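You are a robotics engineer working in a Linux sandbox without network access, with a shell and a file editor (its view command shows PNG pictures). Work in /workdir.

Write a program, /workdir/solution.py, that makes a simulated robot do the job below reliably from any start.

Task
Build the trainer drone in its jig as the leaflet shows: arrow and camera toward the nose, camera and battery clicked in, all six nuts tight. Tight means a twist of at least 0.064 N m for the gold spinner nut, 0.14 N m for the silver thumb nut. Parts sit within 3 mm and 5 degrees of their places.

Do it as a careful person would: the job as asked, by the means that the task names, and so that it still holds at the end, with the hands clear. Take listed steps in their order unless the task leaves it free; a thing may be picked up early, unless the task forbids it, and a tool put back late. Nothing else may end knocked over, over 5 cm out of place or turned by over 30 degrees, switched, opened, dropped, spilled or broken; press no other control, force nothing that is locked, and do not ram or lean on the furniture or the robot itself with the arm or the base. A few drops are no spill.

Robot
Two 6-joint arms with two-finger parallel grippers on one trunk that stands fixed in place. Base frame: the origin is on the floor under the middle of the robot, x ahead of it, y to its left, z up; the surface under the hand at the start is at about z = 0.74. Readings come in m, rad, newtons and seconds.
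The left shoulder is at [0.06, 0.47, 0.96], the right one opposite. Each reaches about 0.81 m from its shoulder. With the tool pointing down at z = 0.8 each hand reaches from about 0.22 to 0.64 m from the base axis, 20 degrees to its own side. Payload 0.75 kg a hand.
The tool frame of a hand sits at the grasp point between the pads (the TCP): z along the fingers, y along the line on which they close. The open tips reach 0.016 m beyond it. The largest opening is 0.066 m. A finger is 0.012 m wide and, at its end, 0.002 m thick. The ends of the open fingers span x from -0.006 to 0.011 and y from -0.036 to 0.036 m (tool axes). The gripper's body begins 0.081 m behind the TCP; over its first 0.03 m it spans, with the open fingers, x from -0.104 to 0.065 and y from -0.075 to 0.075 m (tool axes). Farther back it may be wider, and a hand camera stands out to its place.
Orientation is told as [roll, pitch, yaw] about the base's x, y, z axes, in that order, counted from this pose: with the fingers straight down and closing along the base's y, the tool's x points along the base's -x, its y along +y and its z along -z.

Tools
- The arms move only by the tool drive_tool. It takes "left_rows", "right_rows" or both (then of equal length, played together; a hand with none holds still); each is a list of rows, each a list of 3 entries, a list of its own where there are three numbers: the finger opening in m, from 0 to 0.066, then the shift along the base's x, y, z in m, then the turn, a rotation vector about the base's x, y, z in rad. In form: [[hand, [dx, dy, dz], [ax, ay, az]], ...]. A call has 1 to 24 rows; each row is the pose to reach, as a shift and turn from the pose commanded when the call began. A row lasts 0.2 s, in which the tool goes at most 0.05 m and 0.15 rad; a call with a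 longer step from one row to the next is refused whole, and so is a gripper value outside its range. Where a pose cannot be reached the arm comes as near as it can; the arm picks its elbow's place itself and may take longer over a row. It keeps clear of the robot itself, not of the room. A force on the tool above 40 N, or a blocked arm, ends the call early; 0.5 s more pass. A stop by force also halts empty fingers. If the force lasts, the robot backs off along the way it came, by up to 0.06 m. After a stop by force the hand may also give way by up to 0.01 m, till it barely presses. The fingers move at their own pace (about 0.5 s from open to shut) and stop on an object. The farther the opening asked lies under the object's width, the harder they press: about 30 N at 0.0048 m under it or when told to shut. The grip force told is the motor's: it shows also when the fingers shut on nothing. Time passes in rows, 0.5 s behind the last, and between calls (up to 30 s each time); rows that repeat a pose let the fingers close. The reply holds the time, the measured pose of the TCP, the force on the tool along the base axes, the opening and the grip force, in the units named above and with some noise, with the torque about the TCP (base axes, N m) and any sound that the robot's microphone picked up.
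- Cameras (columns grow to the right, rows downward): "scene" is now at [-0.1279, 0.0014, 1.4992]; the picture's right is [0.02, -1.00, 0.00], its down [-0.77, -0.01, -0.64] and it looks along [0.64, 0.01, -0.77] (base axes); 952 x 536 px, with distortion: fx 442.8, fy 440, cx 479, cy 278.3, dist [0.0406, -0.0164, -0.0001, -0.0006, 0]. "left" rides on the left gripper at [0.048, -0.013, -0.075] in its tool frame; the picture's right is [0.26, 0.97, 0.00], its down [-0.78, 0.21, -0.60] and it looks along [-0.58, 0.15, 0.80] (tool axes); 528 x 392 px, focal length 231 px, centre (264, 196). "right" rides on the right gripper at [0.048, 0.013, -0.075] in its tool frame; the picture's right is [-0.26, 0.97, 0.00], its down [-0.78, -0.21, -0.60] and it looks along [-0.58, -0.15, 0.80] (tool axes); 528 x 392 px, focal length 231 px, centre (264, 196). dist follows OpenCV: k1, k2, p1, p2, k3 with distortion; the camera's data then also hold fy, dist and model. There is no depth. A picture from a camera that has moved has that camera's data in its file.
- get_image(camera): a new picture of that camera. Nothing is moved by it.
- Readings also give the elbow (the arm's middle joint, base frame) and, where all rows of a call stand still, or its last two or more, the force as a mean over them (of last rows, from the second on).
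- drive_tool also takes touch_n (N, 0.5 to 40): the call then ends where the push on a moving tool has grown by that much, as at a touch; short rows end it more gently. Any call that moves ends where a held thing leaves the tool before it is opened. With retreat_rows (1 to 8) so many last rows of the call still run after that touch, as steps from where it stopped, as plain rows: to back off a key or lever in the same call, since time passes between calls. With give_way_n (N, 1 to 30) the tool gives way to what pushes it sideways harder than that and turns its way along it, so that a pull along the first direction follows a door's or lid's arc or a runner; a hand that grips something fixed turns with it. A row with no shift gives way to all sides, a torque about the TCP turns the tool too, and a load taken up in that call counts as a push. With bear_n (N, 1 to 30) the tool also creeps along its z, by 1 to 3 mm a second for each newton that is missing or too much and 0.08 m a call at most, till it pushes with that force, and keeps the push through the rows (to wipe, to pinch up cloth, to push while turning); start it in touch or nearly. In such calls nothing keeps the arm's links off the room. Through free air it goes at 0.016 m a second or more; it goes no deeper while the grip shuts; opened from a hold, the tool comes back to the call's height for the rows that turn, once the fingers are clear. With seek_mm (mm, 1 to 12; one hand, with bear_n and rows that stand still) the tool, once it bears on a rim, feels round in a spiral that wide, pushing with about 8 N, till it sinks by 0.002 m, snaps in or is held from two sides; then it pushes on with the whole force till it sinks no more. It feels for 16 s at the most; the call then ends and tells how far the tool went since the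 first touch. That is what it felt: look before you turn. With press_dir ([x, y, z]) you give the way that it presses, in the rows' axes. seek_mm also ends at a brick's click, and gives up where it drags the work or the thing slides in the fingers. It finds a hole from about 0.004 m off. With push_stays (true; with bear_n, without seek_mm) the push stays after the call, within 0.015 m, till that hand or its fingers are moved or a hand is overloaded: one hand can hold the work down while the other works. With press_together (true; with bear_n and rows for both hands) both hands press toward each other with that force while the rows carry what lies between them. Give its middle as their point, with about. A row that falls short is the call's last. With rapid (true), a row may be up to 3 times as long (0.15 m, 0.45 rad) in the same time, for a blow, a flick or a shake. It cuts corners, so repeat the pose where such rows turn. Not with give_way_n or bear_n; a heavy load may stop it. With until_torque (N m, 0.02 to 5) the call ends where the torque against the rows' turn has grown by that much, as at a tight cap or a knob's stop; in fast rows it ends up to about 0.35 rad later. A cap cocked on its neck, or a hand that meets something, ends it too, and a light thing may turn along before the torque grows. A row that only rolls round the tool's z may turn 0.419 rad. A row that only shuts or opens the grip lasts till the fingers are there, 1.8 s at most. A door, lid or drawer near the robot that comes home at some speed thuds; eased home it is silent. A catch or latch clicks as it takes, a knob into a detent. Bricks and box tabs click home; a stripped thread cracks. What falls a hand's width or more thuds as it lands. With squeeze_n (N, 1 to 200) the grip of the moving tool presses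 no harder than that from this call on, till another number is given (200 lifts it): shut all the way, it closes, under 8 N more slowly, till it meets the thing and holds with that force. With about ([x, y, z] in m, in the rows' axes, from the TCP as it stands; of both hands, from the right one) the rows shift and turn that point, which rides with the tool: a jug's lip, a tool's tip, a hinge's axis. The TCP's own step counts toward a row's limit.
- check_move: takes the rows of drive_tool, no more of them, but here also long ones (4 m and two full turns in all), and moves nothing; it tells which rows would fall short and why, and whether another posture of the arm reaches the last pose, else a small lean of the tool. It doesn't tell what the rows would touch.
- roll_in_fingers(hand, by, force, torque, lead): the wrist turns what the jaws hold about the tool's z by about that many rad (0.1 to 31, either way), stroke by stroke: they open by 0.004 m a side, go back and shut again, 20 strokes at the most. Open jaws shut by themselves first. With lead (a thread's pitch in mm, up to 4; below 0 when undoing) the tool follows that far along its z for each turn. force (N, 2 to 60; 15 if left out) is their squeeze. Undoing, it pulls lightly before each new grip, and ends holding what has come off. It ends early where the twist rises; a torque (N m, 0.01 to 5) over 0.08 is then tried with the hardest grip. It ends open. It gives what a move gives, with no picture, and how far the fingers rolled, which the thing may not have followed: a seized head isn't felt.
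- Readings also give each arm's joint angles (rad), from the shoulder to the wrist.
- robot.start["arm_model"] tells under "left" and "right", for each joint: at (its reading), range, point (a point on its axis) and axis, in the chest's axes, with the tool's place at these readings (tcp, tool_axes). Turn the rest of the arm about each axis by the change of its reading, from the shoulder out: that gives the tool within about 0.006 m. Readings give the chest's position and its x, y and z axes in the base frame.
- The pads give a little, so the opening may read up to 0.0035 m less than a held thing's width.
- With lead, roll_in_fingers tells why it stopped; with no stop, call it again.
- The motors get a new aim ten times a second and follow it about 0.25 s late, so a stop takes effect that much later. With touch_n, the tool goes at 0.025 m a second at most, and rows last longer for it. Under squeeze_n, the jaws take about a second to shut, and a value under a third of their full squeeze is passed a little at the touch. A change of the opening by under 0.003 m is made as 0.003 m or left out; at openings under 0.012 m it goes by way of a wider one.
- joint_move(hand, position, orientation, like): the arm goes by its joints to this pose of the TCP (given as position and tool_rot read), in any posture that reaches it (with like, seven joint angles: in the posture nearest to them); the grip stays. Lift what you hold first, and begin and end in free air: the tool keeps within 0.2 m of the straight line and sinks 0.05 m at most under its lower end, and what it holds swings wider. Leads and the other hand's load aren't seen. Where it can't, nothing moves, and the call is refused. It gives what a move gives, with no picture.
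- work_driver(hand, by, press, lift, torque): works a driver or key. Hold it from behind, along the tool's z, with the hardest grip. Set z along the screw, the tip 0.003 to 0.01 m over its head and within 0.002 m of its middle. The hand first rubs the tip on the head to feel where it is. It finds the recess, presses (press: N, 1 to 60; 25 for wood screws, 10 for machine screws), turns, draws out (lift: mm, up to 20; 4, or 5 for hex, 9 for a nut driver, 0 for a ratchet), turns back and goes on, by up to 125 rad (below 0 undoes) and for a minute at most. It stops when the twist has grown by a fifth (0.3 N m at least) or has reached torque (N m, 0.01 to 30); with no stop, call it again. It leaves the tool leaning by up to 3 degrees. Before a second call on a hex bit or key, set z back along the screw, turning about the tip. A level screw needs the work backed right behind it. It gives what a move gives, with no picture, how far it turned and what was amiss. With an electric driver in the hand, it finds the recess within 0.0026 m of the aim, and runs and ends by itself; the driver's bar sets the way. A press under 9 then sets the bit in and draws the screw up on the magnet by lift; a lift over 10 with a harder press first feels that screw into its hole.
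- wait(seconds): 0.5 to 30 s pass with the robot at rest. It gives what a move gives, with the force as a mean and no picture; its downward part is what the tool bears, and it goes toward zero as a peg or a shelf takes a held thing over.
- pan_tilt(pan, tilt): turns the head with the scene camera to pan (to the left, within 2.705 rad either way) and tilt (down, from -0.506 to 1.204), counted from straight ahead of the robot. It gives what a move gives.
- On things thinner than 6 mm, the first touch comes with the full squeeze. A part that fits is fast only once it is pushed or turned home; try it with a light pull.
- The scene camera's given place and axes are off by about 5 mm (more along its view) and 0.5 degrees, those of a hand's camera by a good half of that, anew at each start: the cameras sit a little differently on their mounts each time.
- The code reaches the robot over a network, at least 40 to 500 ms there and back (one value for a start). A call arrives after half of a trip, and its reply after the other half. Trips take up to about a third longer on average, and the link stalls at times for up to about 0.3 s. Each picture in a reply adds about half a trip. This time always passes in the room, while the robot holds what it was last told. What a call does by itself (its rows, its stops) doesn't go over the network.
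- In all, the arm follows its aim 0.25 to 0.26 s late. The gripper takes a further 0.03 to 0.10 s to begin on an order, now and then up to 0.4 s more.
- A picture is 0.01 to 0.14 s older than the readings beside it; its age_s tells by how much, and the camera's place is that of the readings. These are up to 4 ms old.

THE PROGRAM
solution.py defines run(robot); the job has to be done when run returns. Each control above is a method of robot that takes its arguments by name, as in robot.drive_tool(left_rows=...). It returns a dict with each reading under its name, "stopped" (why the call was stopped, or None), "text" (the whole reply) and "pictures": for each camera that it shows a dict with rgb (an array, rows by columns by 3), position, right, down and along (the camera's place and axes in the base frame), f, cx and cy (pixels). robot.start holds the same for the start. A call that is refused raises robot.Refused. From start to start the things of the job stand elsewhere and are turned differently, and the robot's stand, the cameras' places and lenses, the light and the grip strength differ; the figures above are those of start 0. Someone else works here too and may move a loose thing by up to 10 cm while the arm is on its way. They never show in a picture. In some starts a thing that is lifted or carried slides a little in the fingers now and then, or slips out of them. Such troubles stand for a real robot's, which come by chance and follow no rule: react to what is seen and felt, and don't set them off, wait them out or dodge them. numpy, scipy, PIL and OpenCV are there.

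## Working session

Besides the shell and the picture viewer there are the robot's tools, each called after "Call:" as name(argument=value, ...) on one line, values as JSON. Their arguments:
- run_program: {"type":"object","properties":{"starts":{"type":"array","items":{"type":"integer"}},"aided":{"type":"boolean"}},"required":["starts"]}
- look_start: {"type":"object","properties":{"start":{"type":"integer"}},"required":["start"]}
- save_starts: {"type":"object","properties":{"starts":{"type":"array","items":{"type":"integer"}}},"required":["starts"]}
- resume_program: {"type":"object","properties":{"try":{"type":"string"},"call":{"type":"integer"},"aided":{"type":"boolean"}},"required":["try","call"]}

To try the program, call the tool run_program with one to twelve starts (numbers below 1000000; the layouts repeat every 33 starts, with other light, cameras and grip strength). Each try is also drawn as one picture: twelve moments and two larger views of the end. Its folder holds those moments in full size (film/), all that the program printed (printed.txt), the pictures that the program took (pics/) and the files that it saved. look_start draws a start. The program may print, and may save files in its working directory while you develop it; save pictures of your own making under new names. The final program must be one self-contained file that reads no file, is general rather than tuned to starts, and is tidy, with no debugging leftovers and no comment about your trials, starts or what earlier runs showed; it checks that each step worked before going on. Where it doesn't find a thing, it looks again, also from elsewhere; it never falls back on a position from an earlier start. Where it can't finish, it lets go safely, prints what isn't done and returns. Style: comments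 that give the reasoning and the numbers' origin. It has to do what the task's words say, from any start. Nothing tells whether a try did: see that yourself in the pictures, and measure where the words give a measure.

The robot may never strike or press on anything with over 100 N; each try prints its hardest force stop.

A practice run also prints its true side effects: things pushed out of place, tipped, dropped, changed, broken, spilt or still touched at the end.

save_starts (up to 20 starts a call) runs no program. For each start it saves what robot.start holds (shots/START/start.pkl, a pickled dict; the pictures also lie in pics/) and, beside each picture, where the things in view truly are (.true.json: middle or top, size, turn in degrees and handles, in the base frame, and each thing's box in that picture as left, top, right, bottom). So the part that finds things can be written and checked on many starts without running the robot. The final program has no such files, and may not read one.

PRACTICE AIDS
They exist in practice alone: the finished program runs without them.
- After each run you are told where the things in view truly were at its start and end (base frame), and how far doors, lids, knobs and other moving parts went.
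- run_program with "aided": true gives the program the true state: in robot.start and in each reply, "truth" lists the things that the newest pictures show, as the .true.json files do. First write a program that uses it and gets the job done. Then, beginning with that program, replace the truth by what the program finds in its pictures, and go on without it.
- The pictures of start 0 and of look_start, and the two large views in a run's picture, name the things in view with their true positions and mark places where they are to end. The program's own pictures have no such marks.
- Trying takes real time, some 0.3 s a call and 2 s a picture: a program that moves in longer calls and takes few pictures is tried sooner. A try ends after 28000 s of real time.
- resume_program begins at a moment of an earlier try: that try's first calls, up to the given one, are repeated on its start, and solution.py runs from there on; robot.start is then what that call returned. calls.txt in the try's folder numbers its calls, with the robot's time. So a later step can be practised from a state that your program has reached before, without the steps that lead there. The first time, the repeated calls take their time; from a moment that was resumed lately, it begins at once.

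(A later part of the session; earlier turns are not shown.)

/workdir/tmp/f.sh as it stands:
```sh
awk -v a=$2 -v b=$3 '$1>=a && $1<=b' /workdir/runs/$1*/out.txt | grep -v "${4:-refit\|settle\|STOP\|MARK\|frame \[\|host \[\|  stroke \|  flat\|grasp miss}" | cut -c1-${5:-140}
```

```bash
cd /workdir/dev; cat parts.py; cat hand.py
```

```text
from view import *
#--
# The kit as measured in the cameras' pictures, in mm. Each part's z runs up from its underside as it sits in the
# drone, and x runs to the tail (for a motor arm: out to the motor).
TABLE = 0.74
STUD_X, MOTOR_X, SOCKET_X = 52.0, 123.5, -74.5
DECK, PLATE, BAR, TUBE, MOTOR, HUB = 24.0, 2.5, 5.0, 31.0, 25.0, 7.0
STUD_TOP, SHAFT_TOP = 54.0, 41.0


def hole(x, y, z0, z1, r, paint=BLACK):
    """A bore, drawn as a plug that just shows at both ends."""
    return rod(x, y, z0 - 0.02, z1 + 0.02, r, paint, sides=12)


def fence(x, y, long_x, long_y, thick, z0, z1, bevel, paint):
    """Four walls round a pocket of half sizes x and y."""
    half = [wall(x, x + thick, long_x, z0, z1, bevel, paint)] + spun([wall(y, y + thick, long_y, z0, z1, bevel, paint)], 90)
    return half + spun(half, 180)


def jig_solids():
    def tab(inner, half, mid, degrees):
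        return spun([wall(inner, inner + 3.8, half, DECK, DECK + 6, 2, ORANGE, mid)], degrees)

    solids = [box(-112, 112, -112, 112, 0, 8, BEIGE), box(-92.4, 68.3, -32.4, 32.4, 8, DECK, GREY)]
    solids += tab(64.6, 14, 0, 0) + tab(88.2, 14, 0, 180)
    for s in (-1, 1):
        solids += [rod(-83.1, s * 83.1, 8, DECK + PLATE, 12.5, RED), rod(83.1, s * 83.1, 8, DECK + PLATE, 12.5, SLATE)]
        solids += tab(28.45, 7.8, s * 67.7, s * 90) + tab(28.45, 7.8, -s * 52.9, s * 90)
    return solids


def bottom_solids():
    solids = [box(-88, 64, -28, 28, 0, PLATE, CARBON)]
    solids += [rod(x, 0, PLATE, STUD_TOP, 2.4, STEEL, sides=12) for x in (-STUD_X, STUD_X)]
    for degrees in (45, 135, 225, 315):
        solids += spun([rod(r, 0, PLATE, 7.0, 2.0, STEEL, sides=8) for r in (17.1, 31.1)], degrees)
    return solids + moved(fence(9.4, 11.5, 8.9, 8.4, 2.8, PLATE, 8.0, 1.0, YELLOW), pose(None, (SOCKET_X * MM, 0, 0)))


def arm_solids(sleeve, ring):
    motor = [rod(0, 0, 0, BAR, 15.1, CARBON), rod(0, 0, BAR, 6.5, 15.2, ring), rod(0, 0, 6.5, 22, 13.45, BLACK),
             rod(0, 0, 22, 24.3, 13.25, ring), rod(0, 0, 24.3, 24.32, 11.2, COPPER), rod(0, 0, 24.3, MOTOR, 5.5, SILVER, sides=12),
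             rod(0, 0, MOTOR, 39.5, 2.4, STEEL, sides=12), rod(0, 0, 39.5, SHAFT_TOP, 2.4, STEEL, 1.2, 12)]
    motor += [spoke for degrees in (0, 60, 120) for spoke in spun([box(-11, 11, -1.27, 1.27, 24.3, 24.35, SILVER)], degrees)]
    return ([box(10.5, MOTOR_X - 8, -6.9, 6.9, 0, BAR, CARBON), box(52.8, 97.2, -6.4, 6.4, BAR, 11.4, sleeve)]
            + [hole(x, 0, 0, BAR, 2.3, UNKNOWN) for x in (17.1, 31.1)]
            + [box(x - 1.4, x + 1.4, -7.1, 7.1, 0, 11.7, SLATE) for x in (60, 89.9)] + moved(motor, pose(None, (MOTOR_X * MM, 0, 0))))


def clamp_solids():
    solids = [box(-61, 61, -24, 24, 0, 2, CLAMP)]
    for s in (-1, 1):
        solids += [rod(s * STUD_X, 0, 2, TUBE, 5.7, RED), hole(s * STUD_X, 0, 0, TUBE, 2.8)]
        solids += [rod(s * 15.25, y, 2, 11.5, 1.2, STEEL, sides=6) for y in (-15.25, 15.25)]
    return solids


def camera_solids():
    lens = moved([rod(0, 0, 8.7, 17.8, 6.7, BLACK)], pose(rot_y(-math.pi / 2), (0, 0, 16.4 * MM)))
    screws = moved([hole(0, 0, -10.6, 10.6, 1.7, UNKNOWN)], pose(rot_x(math.pi / 2), (0, 0, 16.4 * MM)))
    return [box(-8.7, 8.7, -10.6, 10.6, 0, 26.7, YELLOW)] + lens + screws


def board_solids():
    solids = [box(-18.55, 18.55, -18.55, 18.55, 2.9, 14.4, GREEN), box(-8.4, 8.4, -8.4, 8.4, 14.4, 15.7, BLACK),
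              box(12.3, 18.6, -4, 4, 14.4, 16.2, WHITE), box(0.4, 7.6, -2.35, 2.35, 15.7, 15.75, WHITE),
              prism([(-8.6, 0), (0.4, -6.3), (0.4, 6.3)], 15.7, 15.75, WHITE)]
    for s in (-1, 1):
        solids.append(box(-6, 6, s * 12, s * 18, 14.4, 16.4, CREAM))
        for y in (-15.25, 15.25):
            solids += [rod(s * 15.25, y, 0, 16.3, 3.7, BLUE, sides=12), hole(s * 15.25, y, 0, 16.3, 1.5)]
    return solids


def tray_solids():
    return ([box(-63, 63, -22, 22, 0, PLATE, CARBON), box(-4.2, 4.2, -6.1, 6.1, PLATE, PLATE + 0.3, YELLOW)]
            + [hole(x, 0, 0, PLATE, 3.0, UNKNOWN) for x in (-STUD_X, STUD_X)]
            + fence(36.5, 18, 14.4, 20, 3.1, PLATE, 10, 1.1, TEAL))


def battery_solids():
    return [box(-35.3, 35.3, -17, 17, 0, 31.3, GREY), box(-27.8, 27.8, -12.7, 12.7, 31, 32, ORANGE),
            box(-30, 30, -17.5, 17.5, 9.6, 24.7, ORANGE)]


def thumb_solids():
    return [rod(0, 0, 0, 3, 6, SILVER), rod(0, 0, 3, 13, 9.6, SILVER), hole(0, 0, 0, 13, 2.5)]


def spinner_solids():
    profile = [(0, 6.9), (10, 6.9), (13.4, 5.9), (18.4, 3.0), (19.8, 0.8)]
    return ([rod(0, 0, z0, z1, r0, GOLD, r1, 16) for (z0, r0), (z1, r1) in zip(profile, profile[1:])]
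            + [hole(0, 0, 0, 1, 2.5)])


def propeller_solids(paint, hand):
    # Sections of a blade: its radius, then y and z of the low edge and of the high edge.
    sections = [(6, -4.2, 1.9, 4.5, 6.1), (14, -5.9, 1.3, 7.9, 6.6), (24, -8.1, 1.4, 11.3, 6.7),
                (34, -8.0, 2.1, 11.4, 6.7), (46, -7.1, 3.1, 8.8, 6.0), (56, -5.8, 4.0, 4.9, 5.6), (63.5, -2.0, 4.8, -1.3, 4.8)]
    blade = []
    for (x0, a0, za0, b0, zb0), (x1, a1, za1, b1, zb1) in zip(sections, sections[1:]):
        ring = np.array([(x0, a0, za0), (x1, a1, za1), (x1, b1, zb1), (x0, b0, zb0)])[::hand] * (1, hand, 1)
        blade.append(loft(ring - (0, 0, 0.3), ring + (0, 0, 0.3), paint))
    return [rod(0, 0, 0, HUB, 6.3, paint), hole(0, 0, 0, HUB, 2.55, UNKNOWN)] + blade + spun(blade, 120) + spun(blade, 240)


def rack_solids():
    half = [box(28, 40, -121, 121, 0, 10, WOOD), box(-28, 28, 112, 121, 0, 6, WOOD)]
    return half + spun(half, 180)


def peg_board_solids():
    return [box(-84, 84, -84, 84, 0, 6, WOOD)] + [peg for x in (-67, 67) for y in (-67, 67) for peg in (
        rod(x, y, 6, 20, 4.5, WOOD, sides=12), rod(x, y, 20, 25, 2, STEEL, sides=6))]


def leaflet_solids():
    """An A3 sheet on a board that leans back."""
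    low, high = ([(x, -210, z), (x + 3, -210, z), (x + 3, 210, z), (x, 210, z)] for x, z in ((0, 0), (142, 265)))
    return [loft(low, high, PAPER)]


UPRIGHT = [np.eye(3)]
ON_SIDE = [rot_x(math.pi / 2), rot_x(-math.pi / 2)]
ON_END = [rot_y(math.pi / 2), rot_y(-math.pi / 2)]
UPTURNED = [rot_x(math.pi)]


def across(axis, x, y, z, width, cost=0.0):
    """A place to grip: the fingers close on a point along an axis of the part (0, 1, 2)."""
    return [(np.array([x, y, z]) * MM, np.eye(3)[axis] * s, width * MM, cost) for s in (-1, 1)]


def round_about(x, z, width, cost=0.0, ways=24):
    """Places to grip an upright cylinder, from all sides."""
    return [(np.array([x, 0, z]) * MM, rot_z(2 * math.pi * k / ways)[0], width * MM, cost) for k in range(ways)]


# A hold that costs this much or more is too uncertain for fitting a part, but will do to bring it nearer.
ROUGH = 2.0


def askew(holds, degrees, width):
    """The same holds with the fingers turned about the part's z, where the reach allows no square grip."""
    return [(centre, rot_z(math.radians(degrees) * s) @ axis, width * MM, ROUGH + degrees / 45)
            for centre, axis, _, _ in holds for s in (-1, 1)]


BOARD_HOLDS = across(1, 0, 0, 8.5, 37.1) + across(0, 0, 0, 8.5, 37.1, 0.1)
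BOARD_HOLDS += askew(BOARD_HOLDS, 15, 43) + askew(BOARD_HOLDS, 30, 50) + askew(BOARD_HOLDS[:2], 45, 50.5)
TRAY_HOLDS = [hold for x in (-13, 0, 13) for z in (4.0, 6.5) for hold in across(1, x, 0, z, 44, abs(x) / 100 + z / 40)]
TRAY_HOLDS += askew(across(1, -6, 0, 6.5, 44) + across(1, 6, 0, 6.5, 44), 25, 56)
ARM_HOLDS = (across(1, 62, 0, 6.5, 13.9) + across(1, 84, 0, 6.5, 13.9, 0.1) + round_about(MOTOR_X, 15, 27, 1.4))

# A spinner nut that lies at the end of the reach is pinched between its rim and its tip, whichever way it points.
SPINNER_HOLDS = round_about(0, 6.5, 13.8) + [(np.array([-2 * s, 0, 9.2]) * MM, k * rot_y(s * angle) @ UP, 20 * MM, ROUGH + angle / 2)
                                             for angle in (0.18, 0.55, 0.92) for s in (-1, 1) for k in (-1, 1)]


class Kind:
    """A sort of part.

    key: the paint by which it is spotted. fold: how often it repeats round its z (0: it is round).
    rests: how it usually lies; falls: how else it may lie after a fall. slants: it may lie on other things.
    sure: the share of its outline that a true sighting shows at the least. holds: where it can be gripped.
    """

    def __init__(self, name, solids, key, fold=1, rests=UPRIGHT, falls=(), slants=False, sure=0.54, holds=()):
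        self.name, self.shape, self.key, self.fold, self.slants = name, Shape(solids), key, fold, slants
        self.rests, self.falls, self.sure, self.holds = list(rests), list(falls), sure, holds
        if fold != 1:
            self.shape.middle[:2] = 0
            self.shape.radius = norm(np.vstack([self.shape.a, self.shape.b]) - self.shape.middle).max()

    def resting(self, R, xy=(0, 0)):
        """Its pose when it lies on the table, turned by R, with its middle over xy."""
        corners = np.vstack([self.shape.a, self.shape.b]) @ R.T
        return pose(R, (*(xy - (R @ self.shape.middle)[:2]), TABLE - corners[:, 2].min()))

    def levelled(self, T):
        """The nearest pose to T in which it lies flat in one of its ways, and by how much T is tilted from that."""
        ups = [T[:3, :3] @ R[2] for R in self.rests + self.falls]
        if not self.fold:
            ups = [T[:3, 2], unit(UP - T[2, 2] * T[:3, 2])]
        up = max(ups, key=lambda up: up[2])
        tilt = math.acos(min(1.0, up[2]))
        return turned(T, rot(unit(np.cross(up, UP)) * tilt), apply(T, self.shape.middle)), tilt


JIG = Kind('jig', jig_solids(), RED)
RACK = Kind('rack', rack_solids(), WOOD, 2, sure=0.44)
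PEG_BOARD = Kind('peg board', peg_board_solids(), WOOD, 4, sure=0.48)
LEAFLET = Kind('leaflet', leaflet_solids(), PAPER)
BOTTOM = Kind('bottom plate', bottom_solids(), YELLOW, falls=ON_SIDE, slants=True, sure=0.5,
              holds=round_about(-STUD_X, 36, 4.8) + round_about(STUD_X, 36, 4.8, 0.2))
RED_ARM = Kind('red motor arm', arm_solids(RED, CRIMSON), RED, falls=ON_SIDE, sure=0.45, holds=ARM_HOLDS)
GREY_ARM = Kind('grey motor arm', arm_solids(SLATE, SILVER), SLATE, falls=ON_SIDE, holds=ARM_HOLDS)
CLAMP_PLATE = Kind('clamp plate', clamp_solids(), RED, 2, falls=ON_SIDE, slants=True,
                   holds=round_about(-STUD_X, 18, 11.4) + round_about(STUD_X, 18, 11.4))
CAMERA = Kind('camera', camera_solids(), YELLOW, rests=ON_SIDE + UPRIGHT, falls=ON_END + UPTURNED,
              holds=across(1, 0, 0, 17, 21.2) + across(0, -4.55, 0, 16.4, 26.5, 0.3) + across(2, 0, 0, 13.35, 26.7))
BOARD = Kind('autopilot board', board_solids(), BLUE, falls=ON_SIDE + ON_END + UPTURNED, holds=BOARD_HOLDS)
TRAY = Kind('battery plate', tray_solids(), TEAL, 2, falls=UPTURNED, slants=True, holds=TRAY_HOLDS)
THUMB_NUT = Kind('thumb nut', thumb_solids(), SILVER, 0, falls=ON_SIDE[:1], sure=0.62,
                 holds=round_about(0, 8, 19.6) + round_about(0, 11, 19.6, 0.6))
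BATTERY = Kind('battery', battery_solids(), ORANGE, 2, falls=ON_SIDE[:1] + UPTURNED,
               holds=[hold for x in (-15, 0, 15) for hold in across(1, x, 0, 19, 34.5, abs(x) / 40)] + across(2, 0, 0, 16, 32))
BLUE_PROP = Kind('blue propeller', propeller_solids(BLUE, 1), BLUE, 3, slants=True, sure=0.65)
WHITE_PROP = Kind('white propeller', propeller_solids(WHITE, -1), WHITE, 3, slants=True, sure=0.68)
SPINNER = Kind('spinner nut', spinner_solids(), GOLD, 0, rests=ON_SIDE[:1] + UPRIGHT, sure=0.55,
               holds=SPINNER_HOLDS)
# In the order in which they are looked for: a large or vivid part explains away what might pass for a plainer one.
KIT = {BOTTOM: 1, CLAMP_PLATE: 1, TRAY: 1, BLUE_PROP: 2, WHITE_PROP: 2, BATTERY: 1, RED_ARM: 2, GREY_ARM: 2,
       BOARD: 1, CAMERA: 1, SPINNER: 4, THUMB_NUT: 2}
PROPS, ARMS, CLICKING = (BLUE_PROP, WHITE_PROP), (RED_ARM, GREY_ARM), (CAMERA, BATTERY)
# A propeller spins freely on its shaft, so a hand has to keep off all of its disc.
DISC = Shape([rod(0, 0, 0, 6.7, 64, UNKNOWN)])
# How far above its seat a nut stands when it is slid on and its thread is about to take.
THREAD = {THUMB_NUT: 5.5 * MM, SPINNER: 5.0 * MM}
# How each kind goes in: the part that locates it (None: the nearest motor), how far above its seat (a nut: above its
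# thread) it first meets pins or walls, under what height it is surely past their ends, the points on it that meet
# them, and the height at which those show (mm).
STUDS = [(-STUD_X, 0), (STUD_X, 0)]
for kinds, host, entry, inside, mates, top in (
        ([JIG], None, 0, 0, [(0, 0)], 0), ([BOTTOM], JIG, 6, 3, [(-88, 0), (64, 0)], PLATE), (ARMS, BOTTOM, 4.5, 2.3, [(17.1, 0), (31.1, 0)], BAR),
        ([CLAMP_PLATE], BOTTOM, 46, 42, STUDS, TUBE), ([CAMERA], BOTTOM, 5.5, 4.6, [(0, 0)], 26.7),
        ([BOARD], CLAMP_PLATE, 9.5, 5.5, [(15.25, 15.25), (-15.25, -15.25)], 16.3), ([TRAY], BOTTOM, 15, 11, STUDS, PLATE),
        ([THUMB_NUT], BOTTOM, 6.5, 2.8, [(0, 0)], 13), ([BATTERY], TRAY, 7.5, 5.7, [(0, 0)], 32),
        (PROPS, None, 16, 11.5, [(0, 0)], HUB), ([SPINNER], None, 4.0, 1.3, [(0, 0)], 19.8)):
    for kind in kinds:
        kind.host, kind.entry, kind.inside = host, entry * MM, inside * MM
        kind.mates = np.array([(x, y, 0) for x, y in mates]) * MM
        kind.marks = kind.mates + top * MM * UP
from find import *
#--
# The point of the pads that is set on a hold: 3 mm up from the fingertips, in the middle of their width.
PAD = np.array([3.0, 0, 13.0]) * MM


class Trouble(Exception):
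    """Something did not go as it should; the step is to be looked at afresh."""


class Stopped(Trouble):
    """The robot ended a move early: by force, by torque, or because the load left the fingers."""


def reachable(q):
    return np.all((q > LOWEST) & (q < HIGHEST), -1)


def heard(reply, *sounds):
    return any(sound in line for line in reply.get('text', '').splitlines() if line.startswith('heard') for sound in sounds)


def between(A, B, share):
    return pose(rot(share * turn_of(B[:3, :3] @ A[:3, :3].T)) @ A[:3, :3], A[:3, 3] + share * (B[:3, 3] - A[:3, 3]))


def gap(A, B):
    """How far apart two poses are: in m, and in rad."""
    return norm(A[:3, 3] - B[:3, 3]), norm(turn_of(A[:3, :3] @ B[:3, :3].T))


class Hand:
    """One arm, steered by where its tool truly is: the joints' readings plus their calibrated offsets."""

    def __init__(self, robot, side):
        self.robot, self.side, self.clicked = robot, side, False
        self.calibrate(np.zeros(15))
        self.take(robot.start)
        self.opening = WIDEST
        self.lose_aim()
        self.told_mount = self.mount = inv(self.reading) @ camera_pose(robot.start['pictures'][side])
        self.white = self.load = self.expected = self.held_width = self.best_match = None

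    def calibrate(self, errors):
        """errors: the joints' offsets, a shift of the shoulder, and a shift and a turn of the tool on its wrist."""
        self.errors, self.offsets = errors, errors[:6]
        self.base, self.tip = pose(None, errors[6:9]), pose(rot(errors[12:]), errors[9:12])

    def tool_at(self, q):
        return self.base @ forward(self.side, q) @ self.tip

    def joints_for(self, T):
        return inverse(self.side, inv(self.base) @ T @ inv(self.tip))

    def take(self, reply):
        side = self.side
        turn = Rotation.from_euler('xyz', reply[side + '_tool_rot']).as_matrix()
        self.reading = pose(turn @ DOWN, reply[side + '_position'])
        self.width, self.reply = reply[side + '_width'], reply
        self.clicked = self.clicked or heard(reply, 'snap', 'click')

    @property
    def q(self):
        return inverse(self.side, self.reading) + self.offsets

    @property
    def T(self):
        return self.tool_at(self.q)

    def lag(self, q, way):
        """How far each joint comes to rest from its aim, after moving up (way 1), down (-1) or not at all (0).

        Sag and friction were measured in free air; the shoulder's both grow with the reach.
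        """
        reach = norm(forward(self.side, q)[:2, 3] - SHOULDER[self.side][:2])
        sag = np.array([0, 7 + 40 * reach, 5, -1, 0.5, 0]) / 1000
        friction = np.array([2.5, 11 + 18 * reach, 5, 2, 4.5, 2.2]) / 1000
        return sag - way * friction

    def send(self, steps, **options):
        """Plays a list of steps, each an aim for the joints or an opening."""
        todo, last = [], self.aim
        for step in steps:
            T = last
            if np.isscalar(step):
                self.opening = float(np.clip(step, 0, WIDEST))
            else:
                T = forward(self.side, np.clip(step - self.offsets, *STOPS))
            shift, turn = gap(T, last)
            # A row may take 0.05 m and 0.15 rad.
            count = int(max(shift / 0.049, turn / 0.148)) + 1
            todo += [(self.opening, between(last, T, (k + 1) / count)) for k in range(count)]
            last = T
        for first in range(0, len(todo), 24):
            chunk = todo[first:first + 24]
            rows = [[opening, (T[:3, 3] - self.aim[:3, 3]).tolist(), turn_of(T[:3, :3] @ self.aim[:3, :3].T).tolist()]
                    for opening, T in chunk]
            self.take(self.robot.drive_tool(**{self.side + '_rows': rows}, **options))
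            self.opening, self.aim = chunk[-1]
            if self.reply['stopped']:
                self.lose_aim()
                raise Stopped(f'the {self.side} hand was stopped: {self.reply["stopped"]}')

    def lose_aim(self):
        """At the start and after a stop, the pose last commanded is known only to lie within the joints' slack."""
        self.aim, self.doubt = forward(self.side, self.idle(self.q) - self.offsets), 20.0

    def learn_aim(self, q):
        """Corrects the belief in the commanded pose by where a free move to q has ended.

        doubt is the belief's variance in units of a move's own scatter, which is about 1 mm.
        """
        meant = forward(self.side, q - self.offsets)
        self.doubt = max(self.doubt + 0.05, gap(meant, self.reading)[0] / (2 * MM) - 1.5)
        gain = self.doubt / (self.doubt + 1)
        near = between(meant, self.reading, gain)
        self.aim = pose(near[:3, :3] @ meant[:3, :3].T @ self.aim[:3, :3], self.aim[:3, 3] + near[:3, 3] - meant[:3, 3])
        self.doubt *= 1 - gain

    def jump(self, q):
        """A joint move, which works from any posture and sets the commanded pose outright."""
        aim = self.idle(q) - self.offsets
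        T = forward(self.side, aim)
        self.take(self.robot.joint_move(hand=self.side, position=T[:3, 3].tolist(), like=np.insert(aim, 2, 0).tolist(),
                                        orientation=Rotation.from_matrix(T[:3, :3] @ DOWN).as_euler('xyz').tolist()))
        self.aim, self.doubt = T, 2.0

    def leads(self, path):
        """Aims that take the joints along a path, each leading by the joint's lag. The first takes up the slack."""
        moves, way, aims = np.ptp(path, axis=0) > 0.0008, np.zeros(6), []
        for q, step in zip(path, np.gradient(path, axis=0)):
            way = np.where(moves & (abs(step) > 1e-5), np.sign(step), way)
            aims.append(q - self.lag(q, way if aims else 0.8 * way))
        return aims

    def idle(self, q):
        """The aim that leaves the joints at q in the middle of their slack."""
        return q - self.lag(q, np.zeros(6))

    def follow(self, path, free=True):
        """Takes the joints along a path and waits two rows for them to arrive. free: it is to end touching nothing."""
        aims = self.leads(np.vstack([self.q, path]))
        self.send([*aims, aims[-1], aims[-1]])
        if free:
            self.learn_aim(path[-1])

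    def line(self, goal, speed=0.1, start=None):
        """Joint angles along the straight way to a pose, row by row, slowing toward the end."""
        start = self.T if start is None else start
        shift, turn = gap(goal, start)
        rows = int(1.5 * max(shift, 0.2 * turn) / (0.2 * speed)) + 1
        shares = np.sin(np.arange(1, rows + 1) / rows * math.pi / 2)
        return self.joints_for(np.array([between(start, goal, s) for s in shares]))

    def go(self, goal, speed=0.1, free=True):
        self.follow(self.line(goal, speed), free)

    def swing(self, q, start=None):
        """Joint angles along the way to q that turns all joints evenly."""
        start = self.q if start is None else start
        rows = int(np.max(abs(q - start) / (0.06, 0.06, 0.09, 0.12, 0.12, 0.125))) + 2
        return start + (q - start) * (np.arange(1, rows + 1) / rows)[:, None]

    def settle(self, goal):
        """Nudges the pads, twice at the most, to within a millimetre of a goal. Returns how far off they still are."""
        for _ in range(2):
            miss = apply(self.T, PAD) - apply(goal, PAD)
            log('  settle', miss * 1e3)  #D
            if max(norm(miss[:2]), abs(miss[2])) < MM:
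                break
            self.go(goal, 0.03)
        return norm(apply(self.T, PAD) - apply(goal, PAD))

    def bear(self, newtons, **seek):
        """Presses straight down with a force for some three seconds, or while feeling round for a hole."""
        # Sinking into a hole and clicking home are told as stops, and the joints' friction can pass for 40 N.
        with contextlib.suppress(Stopped):
            self.send([self.opening] * (2 if seek else 12), bear_n=newtons, press_dir=[0, 0, -1], **seek)
        log('bear', newtons, self.T[:3, 3] * 1e3, np.array(self.reply[self.side + '_wrist_force']))  #D
        self.lose_aim()

    def grips(self, width):
        """Whether the shut fingers have a thing of about that width between them. The pads give by up to 3.5 mm."""
        return min(width - 3.7 * MM, 0.7 * width) < self.width < width + 6 * MM

    def look(self):
        reply = self.robot.get_image(camera=self.side)
        self.clicked = self.clicked or heard(reply, 'snap', 'click')
        return Shot(self, reply['pictures'][self.side])

    def viewpoint(self, target, distance, R, uv=(264, 80)):
        """The tool's pose, turned by R, from which its camera shows a point at a pixel and a distance."""
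        ray = unit(np.array([(uv[0] - 264) / 231, (uv[1] - 196) / 231, 1]))
        return pose(R, target - R @ apply(self.mount, ray * distance))


def table_colour(view):
    """The bare table fills most of the bench in any picture; the brighter half of it is out of the shadows."""
    grid = np.stack([*np.meshgrid(np.arange(0.28, 0.72, 0.01), np.arange(-0.5, 0.5, 0.01)), np.full((100, 44), TABLE)], -1)
    uv = view.pixels(grid)
    colours = view.colours(uv)[view.shows(uv)]
    light = colours.mean(1)
    return np.median(colours[light >= np.median(light)], 0) if len(light) > 100 else None


class Shot(View):
    """A hand camera's picture, with the fingers in it marked as covered."""

    def __init__(self, hand, picture):
        super().__init__(picture, 1.0)
        self.hand, self.width = hand, hand.width
        self.joints = inverse(hand.side, self.T @ inv(hand.told_mount))
        self.fingers = Shape(finger_solids(hand.width))
        self.place()
        self.table = table_colour(self)
        if hand.white is not None:
            self.white = hand.white

    def place(self):
        """Works out the camera's pose by the hand's present calibration."""
        self.tool = self.hand.tool_at(self.joints + self.hand.offsets)
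        self.T = self.tool @ self.hand.mount
        self.covered = cv2.dilate(self.mask([(self.fingers, self.tool)]), np.ones((5, 5), np.uint8))

    def bare(self, T=None):
        """The same picture with nothing marked as covered, for things that lie in front of the fingers."""
        view = copy.copy(self)
        view.covered, view.T = np.zeros_like(self.covered), self.T if T is None else T
        return view
```

```bash
cd /workdir/dev; cat arm.py; cat x3.py; cat dlog.py | head -60; cat ../tmp/ld.py 2>/dev/null || cat /workdir/dev/tmp/ld.py; ls /workdir
```

```text
from parts import *
#--
# Both arms, from robot.start["arm_model"]: waist, shoulder, elbow, forearm roll, wrist pitch, wrist roll.
SHOULDER = {'left': np.array([0.0598, 0.47, 0.96]), 'right': np.array([0.0598, -0.47, 0.96])}
MIRROR = {'left': -1, 'right': 1}
UPPER_ARM, CRANK, FOREARM, WRIST = math.hypot(0.3, 0.06), math.atan2(0.06, 0.3), 0.3, 0.2
# The joints' ranges, less a margin for their offsets and slack. The elbow and the wrist also keep a bend, as
# near a straight joint a small step of the tool is a large one for the arm.
LOWEST = np.array([-1.2, -0.9, 0.58, -2.0, 0.25, -2.95])
HIGHEST = np.array([1.9, 1.19, 2.6, 2.0, 2.1, 2.95])
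# No aim goes beyond these: the robot would give up on it, and the commanded pose would be lost.
STOPS = LOWEST - (0.02, 0.1, 0.16, 0.1, 0.1, 0.1), HIGHEST + (0.1, 0.026, 0.1, 0.1, 0.1, 0.1)
DOWN = np.diag([-1.0, 1.0, -1.0])
WIDEST = 0.066


def forward(side, q):
    s = MIRROR[side]
    upper = rot_z(s * q[0]) @ rot_y(q[1])
    fore = upper @ rot_y(q[2])
    R = fore @ rot_z(s * q[3]) @ rot_y(q[4]) @ rot_z(s * q[5])
    return pose(R, SHOULDER[side] + upper @ (0.06, 0, 0.3) + fore[:, 2] * FOREARM + R[:, 2] * WRIST)


def inverse(side, T):
    """The joint angles for one tool pose or a stack of them. Out of reach, the elbow comes out straight."""
    s, R = MIRROR[side], T[..., :3, :3]
    w = T[..., :3, 3] - R[..., 2] * WRIST - SHOULDER[side]
    d = np.clip(norm(w), 0.05, UPPER_ARM + FOREARM - 1e-9)
    waist = np.arctan2(w[..., 1], w[..., 0])
    shoulder = (np.arctan2(norm(w[..., :2]), w[..., 2]) - CRANK
                - np.arccos((UPPER_ARM ** 2 + d ** 2 - FOREARM ** 2) / (2 * UPPER_ARM * d)))
    elbow = CRANK + np.arccos((d ** 2 - UPPER_ARM ** 2 - FOREARM ** 2) / (2 * UPPER_ARM * FOREARM))
    ca, sa, cb, sb = (f(a)[..., None] for a in (waist, shoulder + elbow) for f in (np.cos, np.sin))
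    out, y = ca * R[..., 0, :] + sa * R[..., 1, :], ca * R[..., 1, :] - sa * R[..., 0, :]
    x, z = cb * out - sb * R[..., 2, :], sb * out + cb * R[..., 2, :]
    return np.stack([s * waist, shoulder, elbow, s * np.arctan2(y[..., 2], x[..., 2]),
                     np.arccos(np.clip(z[..., 2], -1, 1)), s * np.arctan2(z[..., 1], -z[..., 0])], -1)


def tool_turn(heading, lean):
    """The tool leaning from straight down toward a heading, with its camera on the low side."""
    return rot_z(heading) @ rot_y(-lean) @ DOWN


# A finger in sections along the tool's z: z, then its x and its y (from the inner face of the tip), in mm.
FINGER_SECTIONS = np.array([(16, -1.75, 8.19, 0, 1.17), (-28, -18.1, 16.8, 4.53, 20.6), (-42, -23.3, 19.8, 6.0, 25.5),
                            (-62, -31, 22, 8.0, 27.5), (-82, -22, 21, 9.0, 28)])


def finger_solids(width):
    rings = [[(x0, y0, z), (x1, y0, z), (x1, y1, z), (x0, y1, z)] for z, x0, x1, y0, y1 in FINGER_SECTIONS]
    one = [loft(low, high, FINGER) for high, low in zip(rings, rings[1:])]
    one += moved([rod(0, 0, 7, 26, 9.5, FINGER, sides=12)], pose(rot_x(-math.pi / 2), (17.5 * MM, 0, -52 * MM)))
    one = moved(one, pose(None, (0, width / 2, 0)))
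    return one + [(low[::-1] * (1, -1, 1), high[::-1] * (1, -1, 1), paint, smooth) for low, high, paint, smooth in one]
from build import *
import build
import dlog,traceback,contextlib,time,os
np.set_printoptions(precision=4,suppress=True,linewidth=200)
def limit(troubles=6,done=99,wall=1e9):
    n=[0];t0=time.time()
    def stop(b,tag):
        n[0]+=tag=='trouble'
        return n[0]>=troubles or time.time()-t0>wall*60 or (tag=='step' and b.done>=done)
    return stop
def run(robot,resume=None,stop=None,then=None,**patch):
    t0=time.time();dlog.S.on=True;dlog.S.stop=stop;robot=dlog.Proxy(robot)
    with contextlib.redirect_stdout(open('out.txt','w')):
        try:
            if resume:
                b=dlog.restore('/workdir/runs/'+resume,robot)
                for k in('last_seen','penalty'): b.__dict__.setdefault(k,{})
                for h in b.hands:
                    for k,v in dict(best_match=0.,doubt=2.,held_width=None,expected=None).items(): h.__dict__.setdefault(k,v)
                b.__dict__.update(patch);b.__dict__.setdefault('last_carried',None);b.__dict__.setdefault('phantoms',[])
                for h in b.hands: h.__dict__.setdefault('clicked',False)
                b.last_seen={k:v if np.ndim(v)==2 else pose(None,v) for k,v in b.last_seen.items()}
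                for i,p in enumerate(b.built):
                    p.spins=p.kind in PROPS
                    if p.step is None: p.step=i
            else:
                b=Builder(robot);b.persist(b.set_up);b.persist(b.survey,b.has_all)
                log('missing',[k.name for k in KIT if b.missing(k)])
            then(b) if then else b.build(getattr(b,'done',0))
            b.withdraw();log('FINISHED',b.undone())
        except dlog.Done: pass
        except Exception: print(traceback.format_exc())
        import resource;log('END rss',resource.getrusage(0).ru_maxrss//1024,'cpu',time.process_time(),'clock',dlog.S.clock,'wall',time.time()-t0)
"""development only: logging, overlay pictures, checkpoints"""
import numpy as np,pickle,sys,time,math
class S: t0=time.time();calls=0;n=0;on=False;truth={};clock=0;pics=True;stop=None
def show(T):
    from geo import turn_of
    return '['+' '.join(f'{x*1e3:.1f}' for x in T[:3,3])+' | '+' '.join(f'{math.degrees(x):.1f}' for x in turn_of(T))+']'
def log(*a):
    if S.on: print(f'{S.calls:4d}',*[f'{x:.2f}' if isinstance(x,float) else np.round(x,3) if isinstance(x,np.ndarray) else x for x in a],flush=True)
def note(tag,view,bodies,others=[]):
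    if not(S.on and S.pics): return
    S.n+=1;import copy
    v=dict(rgb=view.rgb,white=view.white,T=view.T,f=view.f,centre=view.centre,size=view.size)
    import os;os.makedirs('notes',exist_ok=True)
    from parts import KIT,JIG,RACK,PEG_BOARD,LEAFLET
    names={id(k.shape):k.name for k in list(KIT)+[JIG,RACK,PEG_BOARD,LEAFLET]}
    enc=lambda L:[(names.get(id(s)) or s.solids,T) for s,T in L]
    pickle.dump((v,enc(bodies),enc(others)),open(f'notes/{S.calls:04d}_{S.n:04d}_{tag.replace(" ","-")}.pkl','wb'))
class P(pickle.Pickler):
    def persistent_id(s,o):
        if type(o).__name__=='Kind': return ('kind',o.name)
        if type(o).__name__=='Proxy': return ('robot',0)
class U(pickle.Unpickler):
    def persistent_load(s,p):
        from parts import KIT,JIG,RACK,PEG_BOARD,LEAFLET
        return s.robot if p[0]=='robot' else {k.name:k for k in list(KIT)+[JIG,RACK,PEG_BOARD,LEAFLET]}[p[1]]
class Done(BaseException): pass
def mark(b,tag):
    if not S.on: return
    import os;os.makedirs('marks',exist_ok=True)
    P(open(f'marks/{S.calls}.pkl','wb')).dump(b);log('MARK',tag,f'clock {S.clock:.0f} cpu {time.process_time():.0f} wall {time.time()-S.t0:.0f} step {getattr(b,"done",-1)}')
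    if S.stop and S.stop(b,tag): raise Done
def restore(path,robot):
    u=U(open(path,'rb'));u.robot=robot;S.calls=int(path.split('/')[-1][:-4]);return u.load()
class Proxy:
    def __init__(s,r): s.r=r;s.start=r.start;s.Refused=r.Refused;s.f=open('replies.txt','w')
    def __getattr__(s,name):
        def call(**k):
            S.calls+=1
            try: o=getattr(s.r,name)(**k)
            except s.r.Refused as e: log('REFUSED',name,e);raise
            S.clock=o.get('clock',S.clock)
            if o.get('truth'):
                S.truth=o['truth']
                with open('truth.txt','a') as f: f.write(f'{S.calls} '+'; '.join(f"{t['name']} {t.get('centre')} z{t.get('foot_top_z')} y{t.get('yaw')} t{t.get('tilt')}" for t in S.truth)+'\n')
            if name!='get_image': s.f.write(f'--- {S.calls} {name} { {a:b for a,b in k.items() if "rows" not in a} }\n{o["text"]}\n');s.f.flush()
            if o.get('stopped'): log('STOP',name,o['stopped'])
            for l in o['text'].split('\n'):
                if 'heard' in l: log('SOUND',l)
            return o
        return call
def truth(name,seat,near=.06):
    t=sorted([t for t in S.truth if name in t['name']],key=lambda t:math.dist(t['centre'][:2],seat[:2,3]))
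    return t and math.dist(t[0]['centre'][:2],seat[:2,3])<near and (t[0]['centre'][:2],t[0]['foot_top_z'][0],t[0]['yaw'],t[0]['tilt']) or ''
import sys,glob;sys.path.insert(0,'/workdir/dev')
from build import *
import dlog
np.set_printoptions(precision=3,suppress=True,linewidth=200)
def marks(run): return sorted(int(f.split('/')[-1][:-4]) for f in glob.glob(f'/workdir/runs/{run}/marks/*'))
def ld(run,call=None):
    M=marks(run);c=M[0] if call is None else max(m for m in M if m<=call)
    b=dlog.restore(f'/workdir/runs/{run}/marks/{c}.pkl',None);return b
import json,os
from PIL import Image
def pic(run,call):
    f=[f for f in glob.glob(f'/workdir/runs/{run}/pics/{call:03d}_*.png')]
    if not f: return None,None
    d=json.load(open(f[0][:-3]+'json'));d={k:np.array(v) if isinstance(v,list) else v for k,v in d.items()};d['rgb']=np.array(Image.open(f[0]).convert('RGB'));return f[0].split('_')[-1][:-4],d
def shots_of(b,run,a,z,width=None):
    out=[]
    for c in range(a,z+1):
        side,d=pic(run,c)
        if side in('left','right'):
            h=next(h for h in b.hands if h.side==side);h.width=WIDEST if width is None else width;s=Shot(h,d);s.call=c;out.append(s)
    return out
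def scene_of(b,run,c):
    d=pic(run,c)[1];v=View(d,table_colour(View(d,1.0)));v.T=b.scene_error@v.T;return v
dev
make.py
pics
runs
shots
solution.py
start0
tmp
```

```bash
cd /workdir; cat tmp/t101.py; python tmp/t101.py 2>&1 | tail -40 | cut -c1-260; cat dev/geo.py | head -50
```

```text
import glob,re,sys
for b in sys.argv[1:]:
  for d in sorted(glob.glob(f'/workdir/runs/{b}_*')):
    L=open(d+'/out.txt').read().split('\n');cur=None;out=[]
    for i,l in enumerate(L):
        m=re.match(r'\s*(\d+) move (.*?) (left|right) (\S+) (\S+) \[(\S+) (\S+)',l)
        if m:
            cur=None
            if 'prop' in m.group(2): cur=[f"{m.group(1)}{m.group(3)[0]}{'' if m.group(5)=='True' else 'R'} l{float(l.split('lean')[-1]):.0f} x{m.group(6)[:3]}:"];out.append(cur)
        if cur is None: continue
        if ' peck ' in l: cur.append('p%.0f'%float(l.split('[')[-1].split(']')[0].split()[2]))
        if 'TROUBLE' in l: cur.append('!!'+('DROP' if 'left the tool' in l or 'slipped' in l else l.split('TROUBLE')[1][5:30]));cur=None
        elif 'engaged' in l: cur=None
    print(d[-3:],' | '.join(' '.join(c) for c in out))
import contextlib
import copy
import itertools
import math

import cv2
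import numpy as np
from scipy.optimize import least_squares
from scipy.spatial.transform import Rotation

from dlog import log, note, mark, show, truth  #D
MM = 0.001
UP = np.array([0.0, 0.0, 1.0])


def rot_x(a):
    c, s = math.cos(a), math.sin(a)
    return np.array([[1.0, 0, 0], [0, c, -s], [0, s, c]])


def rot_y(a):
    c, s = math.cos(a), math.sin(a)
    return np.array([[c, 0, s], [0, 1.0, 0], [-s, 0, c]])


def rot_z(a):
    c, s = math.cos(a), math.sin(a)
    return np.array([[c, -s, 0], [s, c, 0], [0, 0, 1.0]])


def rot(vector):
    return cv2.Rodrigues(np.array(vector, float))[0]


def turn_of(R):
    return Rotation.from_matrix(R[:3, :3]).as_rotvec()


def pose(R=None, p=(0, 0, 0)):
    T = np.eye(4)
    if R is not None:
        T[:3, :3] = R
    T[:3, 3] = p
    return T


def inv(T):
    return pose(T[:3, :3].T, -T[:3, :3].T @ T[:3, 3])
```

```bash
cd /workdir; python tmp/t101.py 049 048 047 2>&1 | cut -c1-330; sed -n 50,81p dev/geo.py; ls runs | cut -c1-3 | uniq -c | tail -12
```

```text
133 1319l l20 x540: p15 p14 p15 p15 p17 p16 p8 | 1361l l24 x541: p16 p16 p16 p11 p17 p17 p17 p15 p17 p12 p12 p12 | 1449l l20 x365: p7 | 1481l l20 x363: p17 p17 p17 p17 p16 p8
134 876l l40 x592: p11 | 919lR l20 x360: | 940r l20 x587: p10 | 999l l32 x415: p9 | 1040lR l20 x350: | 1062r l20 x417: p7
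135 585lR l28 x330: | 967l l28 x596: p14 p4 | 1006r l28 x597: p17 p9 | 1045l l14 x419: !!fingers missed the white  | 1064l l12 x419: !!fingers missed the white  | 1084l l12 x419: p12 p12 p12 p12 !!white propeller has turne | 1121l l20 x419: p7 | 1181l l24 x423: p6
136 1099lR l20 x310: | 1127lR l22 x390: | 1150lR l18 x320: | 1174lR l20 x500: !!thumb nut is nowhere to b
137 881l l20 x540: p17 p10 | 921lR l13 x280: | 944r l20 x543: p16 p8 | 980l l20 x365: p15 p8 | 1019l l20 x365: p15 p15 p15 p14 p16 p16 p16 p16 p16 p15 p9
138 978l l44 x640: p11 !!DROP | 1228l l40 x640: p11 !!DROP | 1279lR l16 x420: !!fingers missed the blue p | 1319lR l33 x420: | 1337l l36 x640: p9 | 1379lR l20 x370: | 1401r l36 x641: p7 | 1459l l20 x463: p18 p9
139 939lR l28 x400: | 960r l40 x594: p13 p9 | 996lR l20 x340: | 1018r l20 x588: p12 p12 p12 p11 p16 p6 | 1063l l24 x418: p16 p16 p12 p9 | 1103lR l20 x400: | 1123r l24 x416: p14 p10
140 1103l l28 x602: p7 | 1142lR l12 x340: | 1161r l28 x601: p6 | 1218l l20 x424: p8 | 1256l l28 x425: p12 p12 p11
141 984l l20 x536: p8 | 1020lR l20 x270: | 1042r l20 x539: p10 | 1097l l20 x360: p8 | 1135l l28 x364: p18 p11
142 891l l24 x590: p8 | 929lR l16 x320: | 953r l28 x586: p8 | 989l l24 x410: p16 p16 p12 p11 | 1029l l24 x413: p19 p10
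143 1118l l44 x639: p14 p14 p14 p14 p7 | 1163lR l13 x400: | 1185r l32 x641: p6 | 1226l l16 x462: p14 p13 p12 p10 p9 | 1273lR l40 x370: !!blue propeller cannot be  | 1319lR l20 x360: !!DROP | 1343lR l20 x360: | 1365r l20 x465: p16 p10
144 833l l40 x590: p14 p15 p14 p10 | 875lR l20 x370: | 897r l24 x590: p7 | 954l l16 x415: p10 !!DROP | 1025lR l20 x370: | 1047r l24 x416: !!DROP
Traceback (most recent call last):
  File "/workdir/tmp/t101.py", line 4, in <module>
    L=open(d+'/out.txt').read().split('\n');cur=None;out=[]
      ~~~~^^^^^^^^^^^^^^
FileNotFoundError: [Errno 2] No such file or directory: '/workdir/runs/048_start130/out.txt'

def apply(T, points):
    return np.asarray(points) @ T[:3, :3].T + T[:3, 3]


def shifted(T, d):
    return pose(T[:3, :3], T[:3, 3] + d)


def turned(T, R, centre):
    """T turned by R about a point, both given in T's parent frame."""
    return pose(R @ T[:3, :3], R @ (T[:3, 3] - centre) + centre)


def yaw_of(T):
    return math.atan2(T[1, 0] - T[0, 1], T[0, 0] + T[1, 1])


def tilt_of(T):
    return math.acos(min(1.0, max(-1.0, T[2, 2])))


def wrap(a, period=2 * math.pi):
    return (a + period / 2) % period - period / 2


def norm(v):
    return np.linalg.norm(v, axis=-1)


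def unit(v):
    return v / np.maximum(norm(v), 1e-12)[..., None]
      1 038
      1 039
      8 040
     12 041
     12 042
      1 043
      1 044
      1 045
      1 046
      1 047
      1 048
     12 049
```

```bash
cd /workdir; bash tmp/f.sh 049_start138 995 1022 'zzz' 170; echo; bash tmp/f.sh 049_start138 1240 1262 'zzz' 170;  echo; bash tmp/f.sh 049_start144 968 990 'zzz' 170; echo;  bash tmp/f.sh 049_start144 1047 1062 'zzz' 170; echo; bash tmp/f.sh 049_start143 1319 1336 'zzz' 170
```

```text
 995 STOP drive_tool stopped in row 10 (left hand): the held thing left the tool; the commanded pose is now the measured one
 995 TROUBLE the left hand was stopped: stopped in row 10 (left hand): the held thing left the tool; the commanded pose is now the measured one 
 995 MARK trouble clock 2805 cpu 115 wall 1580 step 12
1004 bear 12 [555.033  -5.622 855.544] [ 6.9  4.5 16.2]
1004 frame raised 0.80
1005 bear 1 [554.224  -6.128 855.75 ] [4.5 3.6 7.5]
1013 PLACED grey motor arm [0.1 -0.5 -0.1 | -0.0 0.0 0.0] 0.44 free [0.3 -0.8 -1.2 | -0.6 -0.3 0.0] 0.44
1019 sighted []
1019 sighted []
1019 askew [0.637 0.095 0.788] 0.32

1242 in hand [0.1 -0.0 -0.2 | 0.1 -0.1 0.1] 0.79 10.90
1242 frame [-1.8 -0.0 2.2 | 0.6 -0.0 0.6] 0.57 2596.79
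1242 host [0.4 -0.0 -0.0 | -0.0 0.0 0.0] 0.55 144.54
1244 in hand [-0.0 -0.0 -0.0 | 0.0 -0.0 0.0] 0.79 10.90
1244 frame [-1.9 -0.5 1.9 | 0.5 -0.5 0.5] 0.58 2716.76
1244 host [0.8 0.1 -0.0 | -0.0 0.0 -0.3] 0.55 104.56
1245 peck [0. 0.] [0. 0. 0.] [ 1.2  0.8 11.4] inf
1246 in hand [0.8 0.0 -0.5 | 0.1 0.2 -0.9] 0.42 10.50
1246    slid [-0.3 -0.5 -1.7 | -0.3 14.9 1.7] 0.51
1246    slid [-0.0 0.4 -0.8 | 1.0 11.4 -2.9] 0.79
1246 frame [-1.7 0.8 2.3 | 0.5 -0.0 0.8] 0.57 3039.50
1246 host [0.2 -0.2 0.0 | 0.0 0.0 0.0] 0.49 155.52
1246 seen 0 [ 3.9 -1.9 13.1]
1247 STOP drive_tool stopped in row 9 (left hand): the held thing left the tool; the commanded pose is now the measured one
1247 TROUBLE the left hand was stopped: stopped in row 9 (left hand): the held thing left the tool; the commanded pose is now the measured one 
1247 MARK trouble clock 3368 cpu 201 wall 1880 step 12
1256 bear 12 [552.422  -6.529 855.349] [ 7.9  7.6 16.4]
1256 frame raised 0.60
1257 bear 1 [551.82   -7.248 855.863] [0.7 1.6 6.1]

 968 in hand [0.0 -0.0 -0.1 | -0.1 0.0 -0.0] 0.70 10.50
 968    slid [-0.1 -0.0 0.1 | -0.1 0.1 -0.1] 0.70
 968 frame [1.0 -0.2 2.1 | 0.2 0.3 -0.0] 0.57 1124.01
 968 host [-0.1 0.1 -0.0 | 0.0 -0.0 -0.1] 0.49 433.06
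 970 in hand [-0.1 -0.0 -0.1 | -0.0 -0.0 0.0] 0.73 10.50
 970 frame [1.2 0.1 1.8 | 0.1 0.4 -0.0] 0.57 1114.70
 970 host [-0.1 0.1 -0.0 | 0.0 -0.0 -0.1] 0.46 436.78
 971 peck [0. 0.] [0. 0. 0.] [ 0.7 -1.3 10.5] inf
 972 in hand [0.1 -0.0 -0.4 | -0.0 -0.1 0.0] 0.74 10.50
 972 frame [0.9 0.6 0.7 | 0.0 0.4 -0.0] 0.57 1128.13
 972 host [-0.2 -0.3 0.0 | 0.0 -0.0 0.2] 0.45 454.28
 972 seen 0 [ 1.2 -1.5 11.9]
 973 STOP drive_tool stopped in row 4 (left hand): the held thing left the tool; the commanded pose is now the measured one
 973 TROUBLE the left hand was stopped: stopped in row 4 (left hand): the held thing left the tool; the commanded pose is now the measured one 
 973 MARK trouble clock 2706 cpu 120 wall 1446 step 14
 982 bear 12 [505.424 -95.786 854.886] [ 3.1  4.1 15.1]
 982 frame raised 0.62
 983 bear 1 [504.905 -96.174 855.089] [-1.8 -1.   6.7]
 988 PLACED red motor arm [-0.0 0.2 0.1 | 0.0 -0.0 -0.0] 0.26 free [-0.1 0.2 0.5 | 0.1 0.2 0.0] 0.27

1047 inspect blue propeller [-1.5 0.8 -0.5 | 0.1 0.2 2.2] 0.80 foot -0.50 tilt 0.28 at [0.368 0.09  0.743]
1047    flat 0.80 foot -0.46
1047    in view [0.817 1.   ]
1047 move blue propeller right 0.89 True [416.5 -187.8 791.7 | -0.1 0.0 90.9] hold [0. 0. 5.] lean 23.93
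1050 refit [-0.0 -0.5 -0.1 | 0.0 -0.0 -0.1] 0.76 603.43 0.77 0.80
1052 refit [0.1 -0.4 -0.1 | 0.2 -0.3 0.2] 0.73 1178.58 0.75 0.80
1052   settle [ 0.049 -0.778 -2.044]
1053   settle [ 0.191  0.592 -1.493]
1055 grasp miss [0.2 -0.4 -1.9 | 0.2 0.1 0.3]
1056 closed 10.70 of 12.60 [1.2 -0.7 -1.0 | 0.2 0.5 0.3]
1058 in hand [0.4 -0.5 -0.0 | 0.0 -0.0 0.7] 0.10 10.70
1058    slid [3.0 -0.3 2.0 | 5.9 2.0 -5.1] 0.74
1058    slid [-1.0 -0.2 1.3 | -0.0 2.3 0.3] 0.74
1058 MARK held clock 2939 cpu 139 wall 1554 step 15
1059 STOP drive_tool stopped in row 17 (right hand): the held thing left the tool; the commanded pose is now the measured one
1059 TROUBLE the right hand was stopped: stopped in row 17 (right hand): the held thing left the tool; the commanded pose is now the measured one 
1059 MARK trouble clock 2946 cpu 139 wall 1557 step 15

1319 inspect blue propeller [7.9 -1.2 -0.4 | -1.3 -0.4 2.1] 0.77 foot -0.52 tilt 1.33 at [0.406 0.165 0.743]
1319    flat 0.78 foot -0.21
1319    in view [0.983 0.917]
1319 move blue propeller left 1.53 False [360.0 -70.0 740.0 | 0.0 0.0 30.0] hold [0. 0. 5.] lean 20.24
1321 refit [-0.4 0.1 0.3 | 0.0 0.0 0.1] 0.77 596.48 0.77 0.78
1323 refit [-0.2 0.1 0.1 | -0.0 0.0 0.1] 0.73 1173.95 0.71 0.78
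1323   settle [-0.399  0.974  1.649]
1324   settle [ 0.189 -1.276  1.384]
1326 grasp miss [-1.0 -1.7 -0.8 | 0.7 -0.3 0.1]
1327 STOP drive_tool stopped in row 3 (left hand): the held thing left the tool; the commanded pose is now the measured one
1327 TROUBLE the left hand was stopped: stopped in row 3 (left hand): the held thing left the tool; the commanded pose is now the measured one 
1327 MARK trouble clock 3164 cpu 191 wall 1933 step 15
1336 PLACED red motor arm [0.1 0.2 0.1 | 0.0 -0.0 -0.2] 0.50 free [-0.1 0.0 0.9 | 0.6 0.3 0.0] 0.50
```

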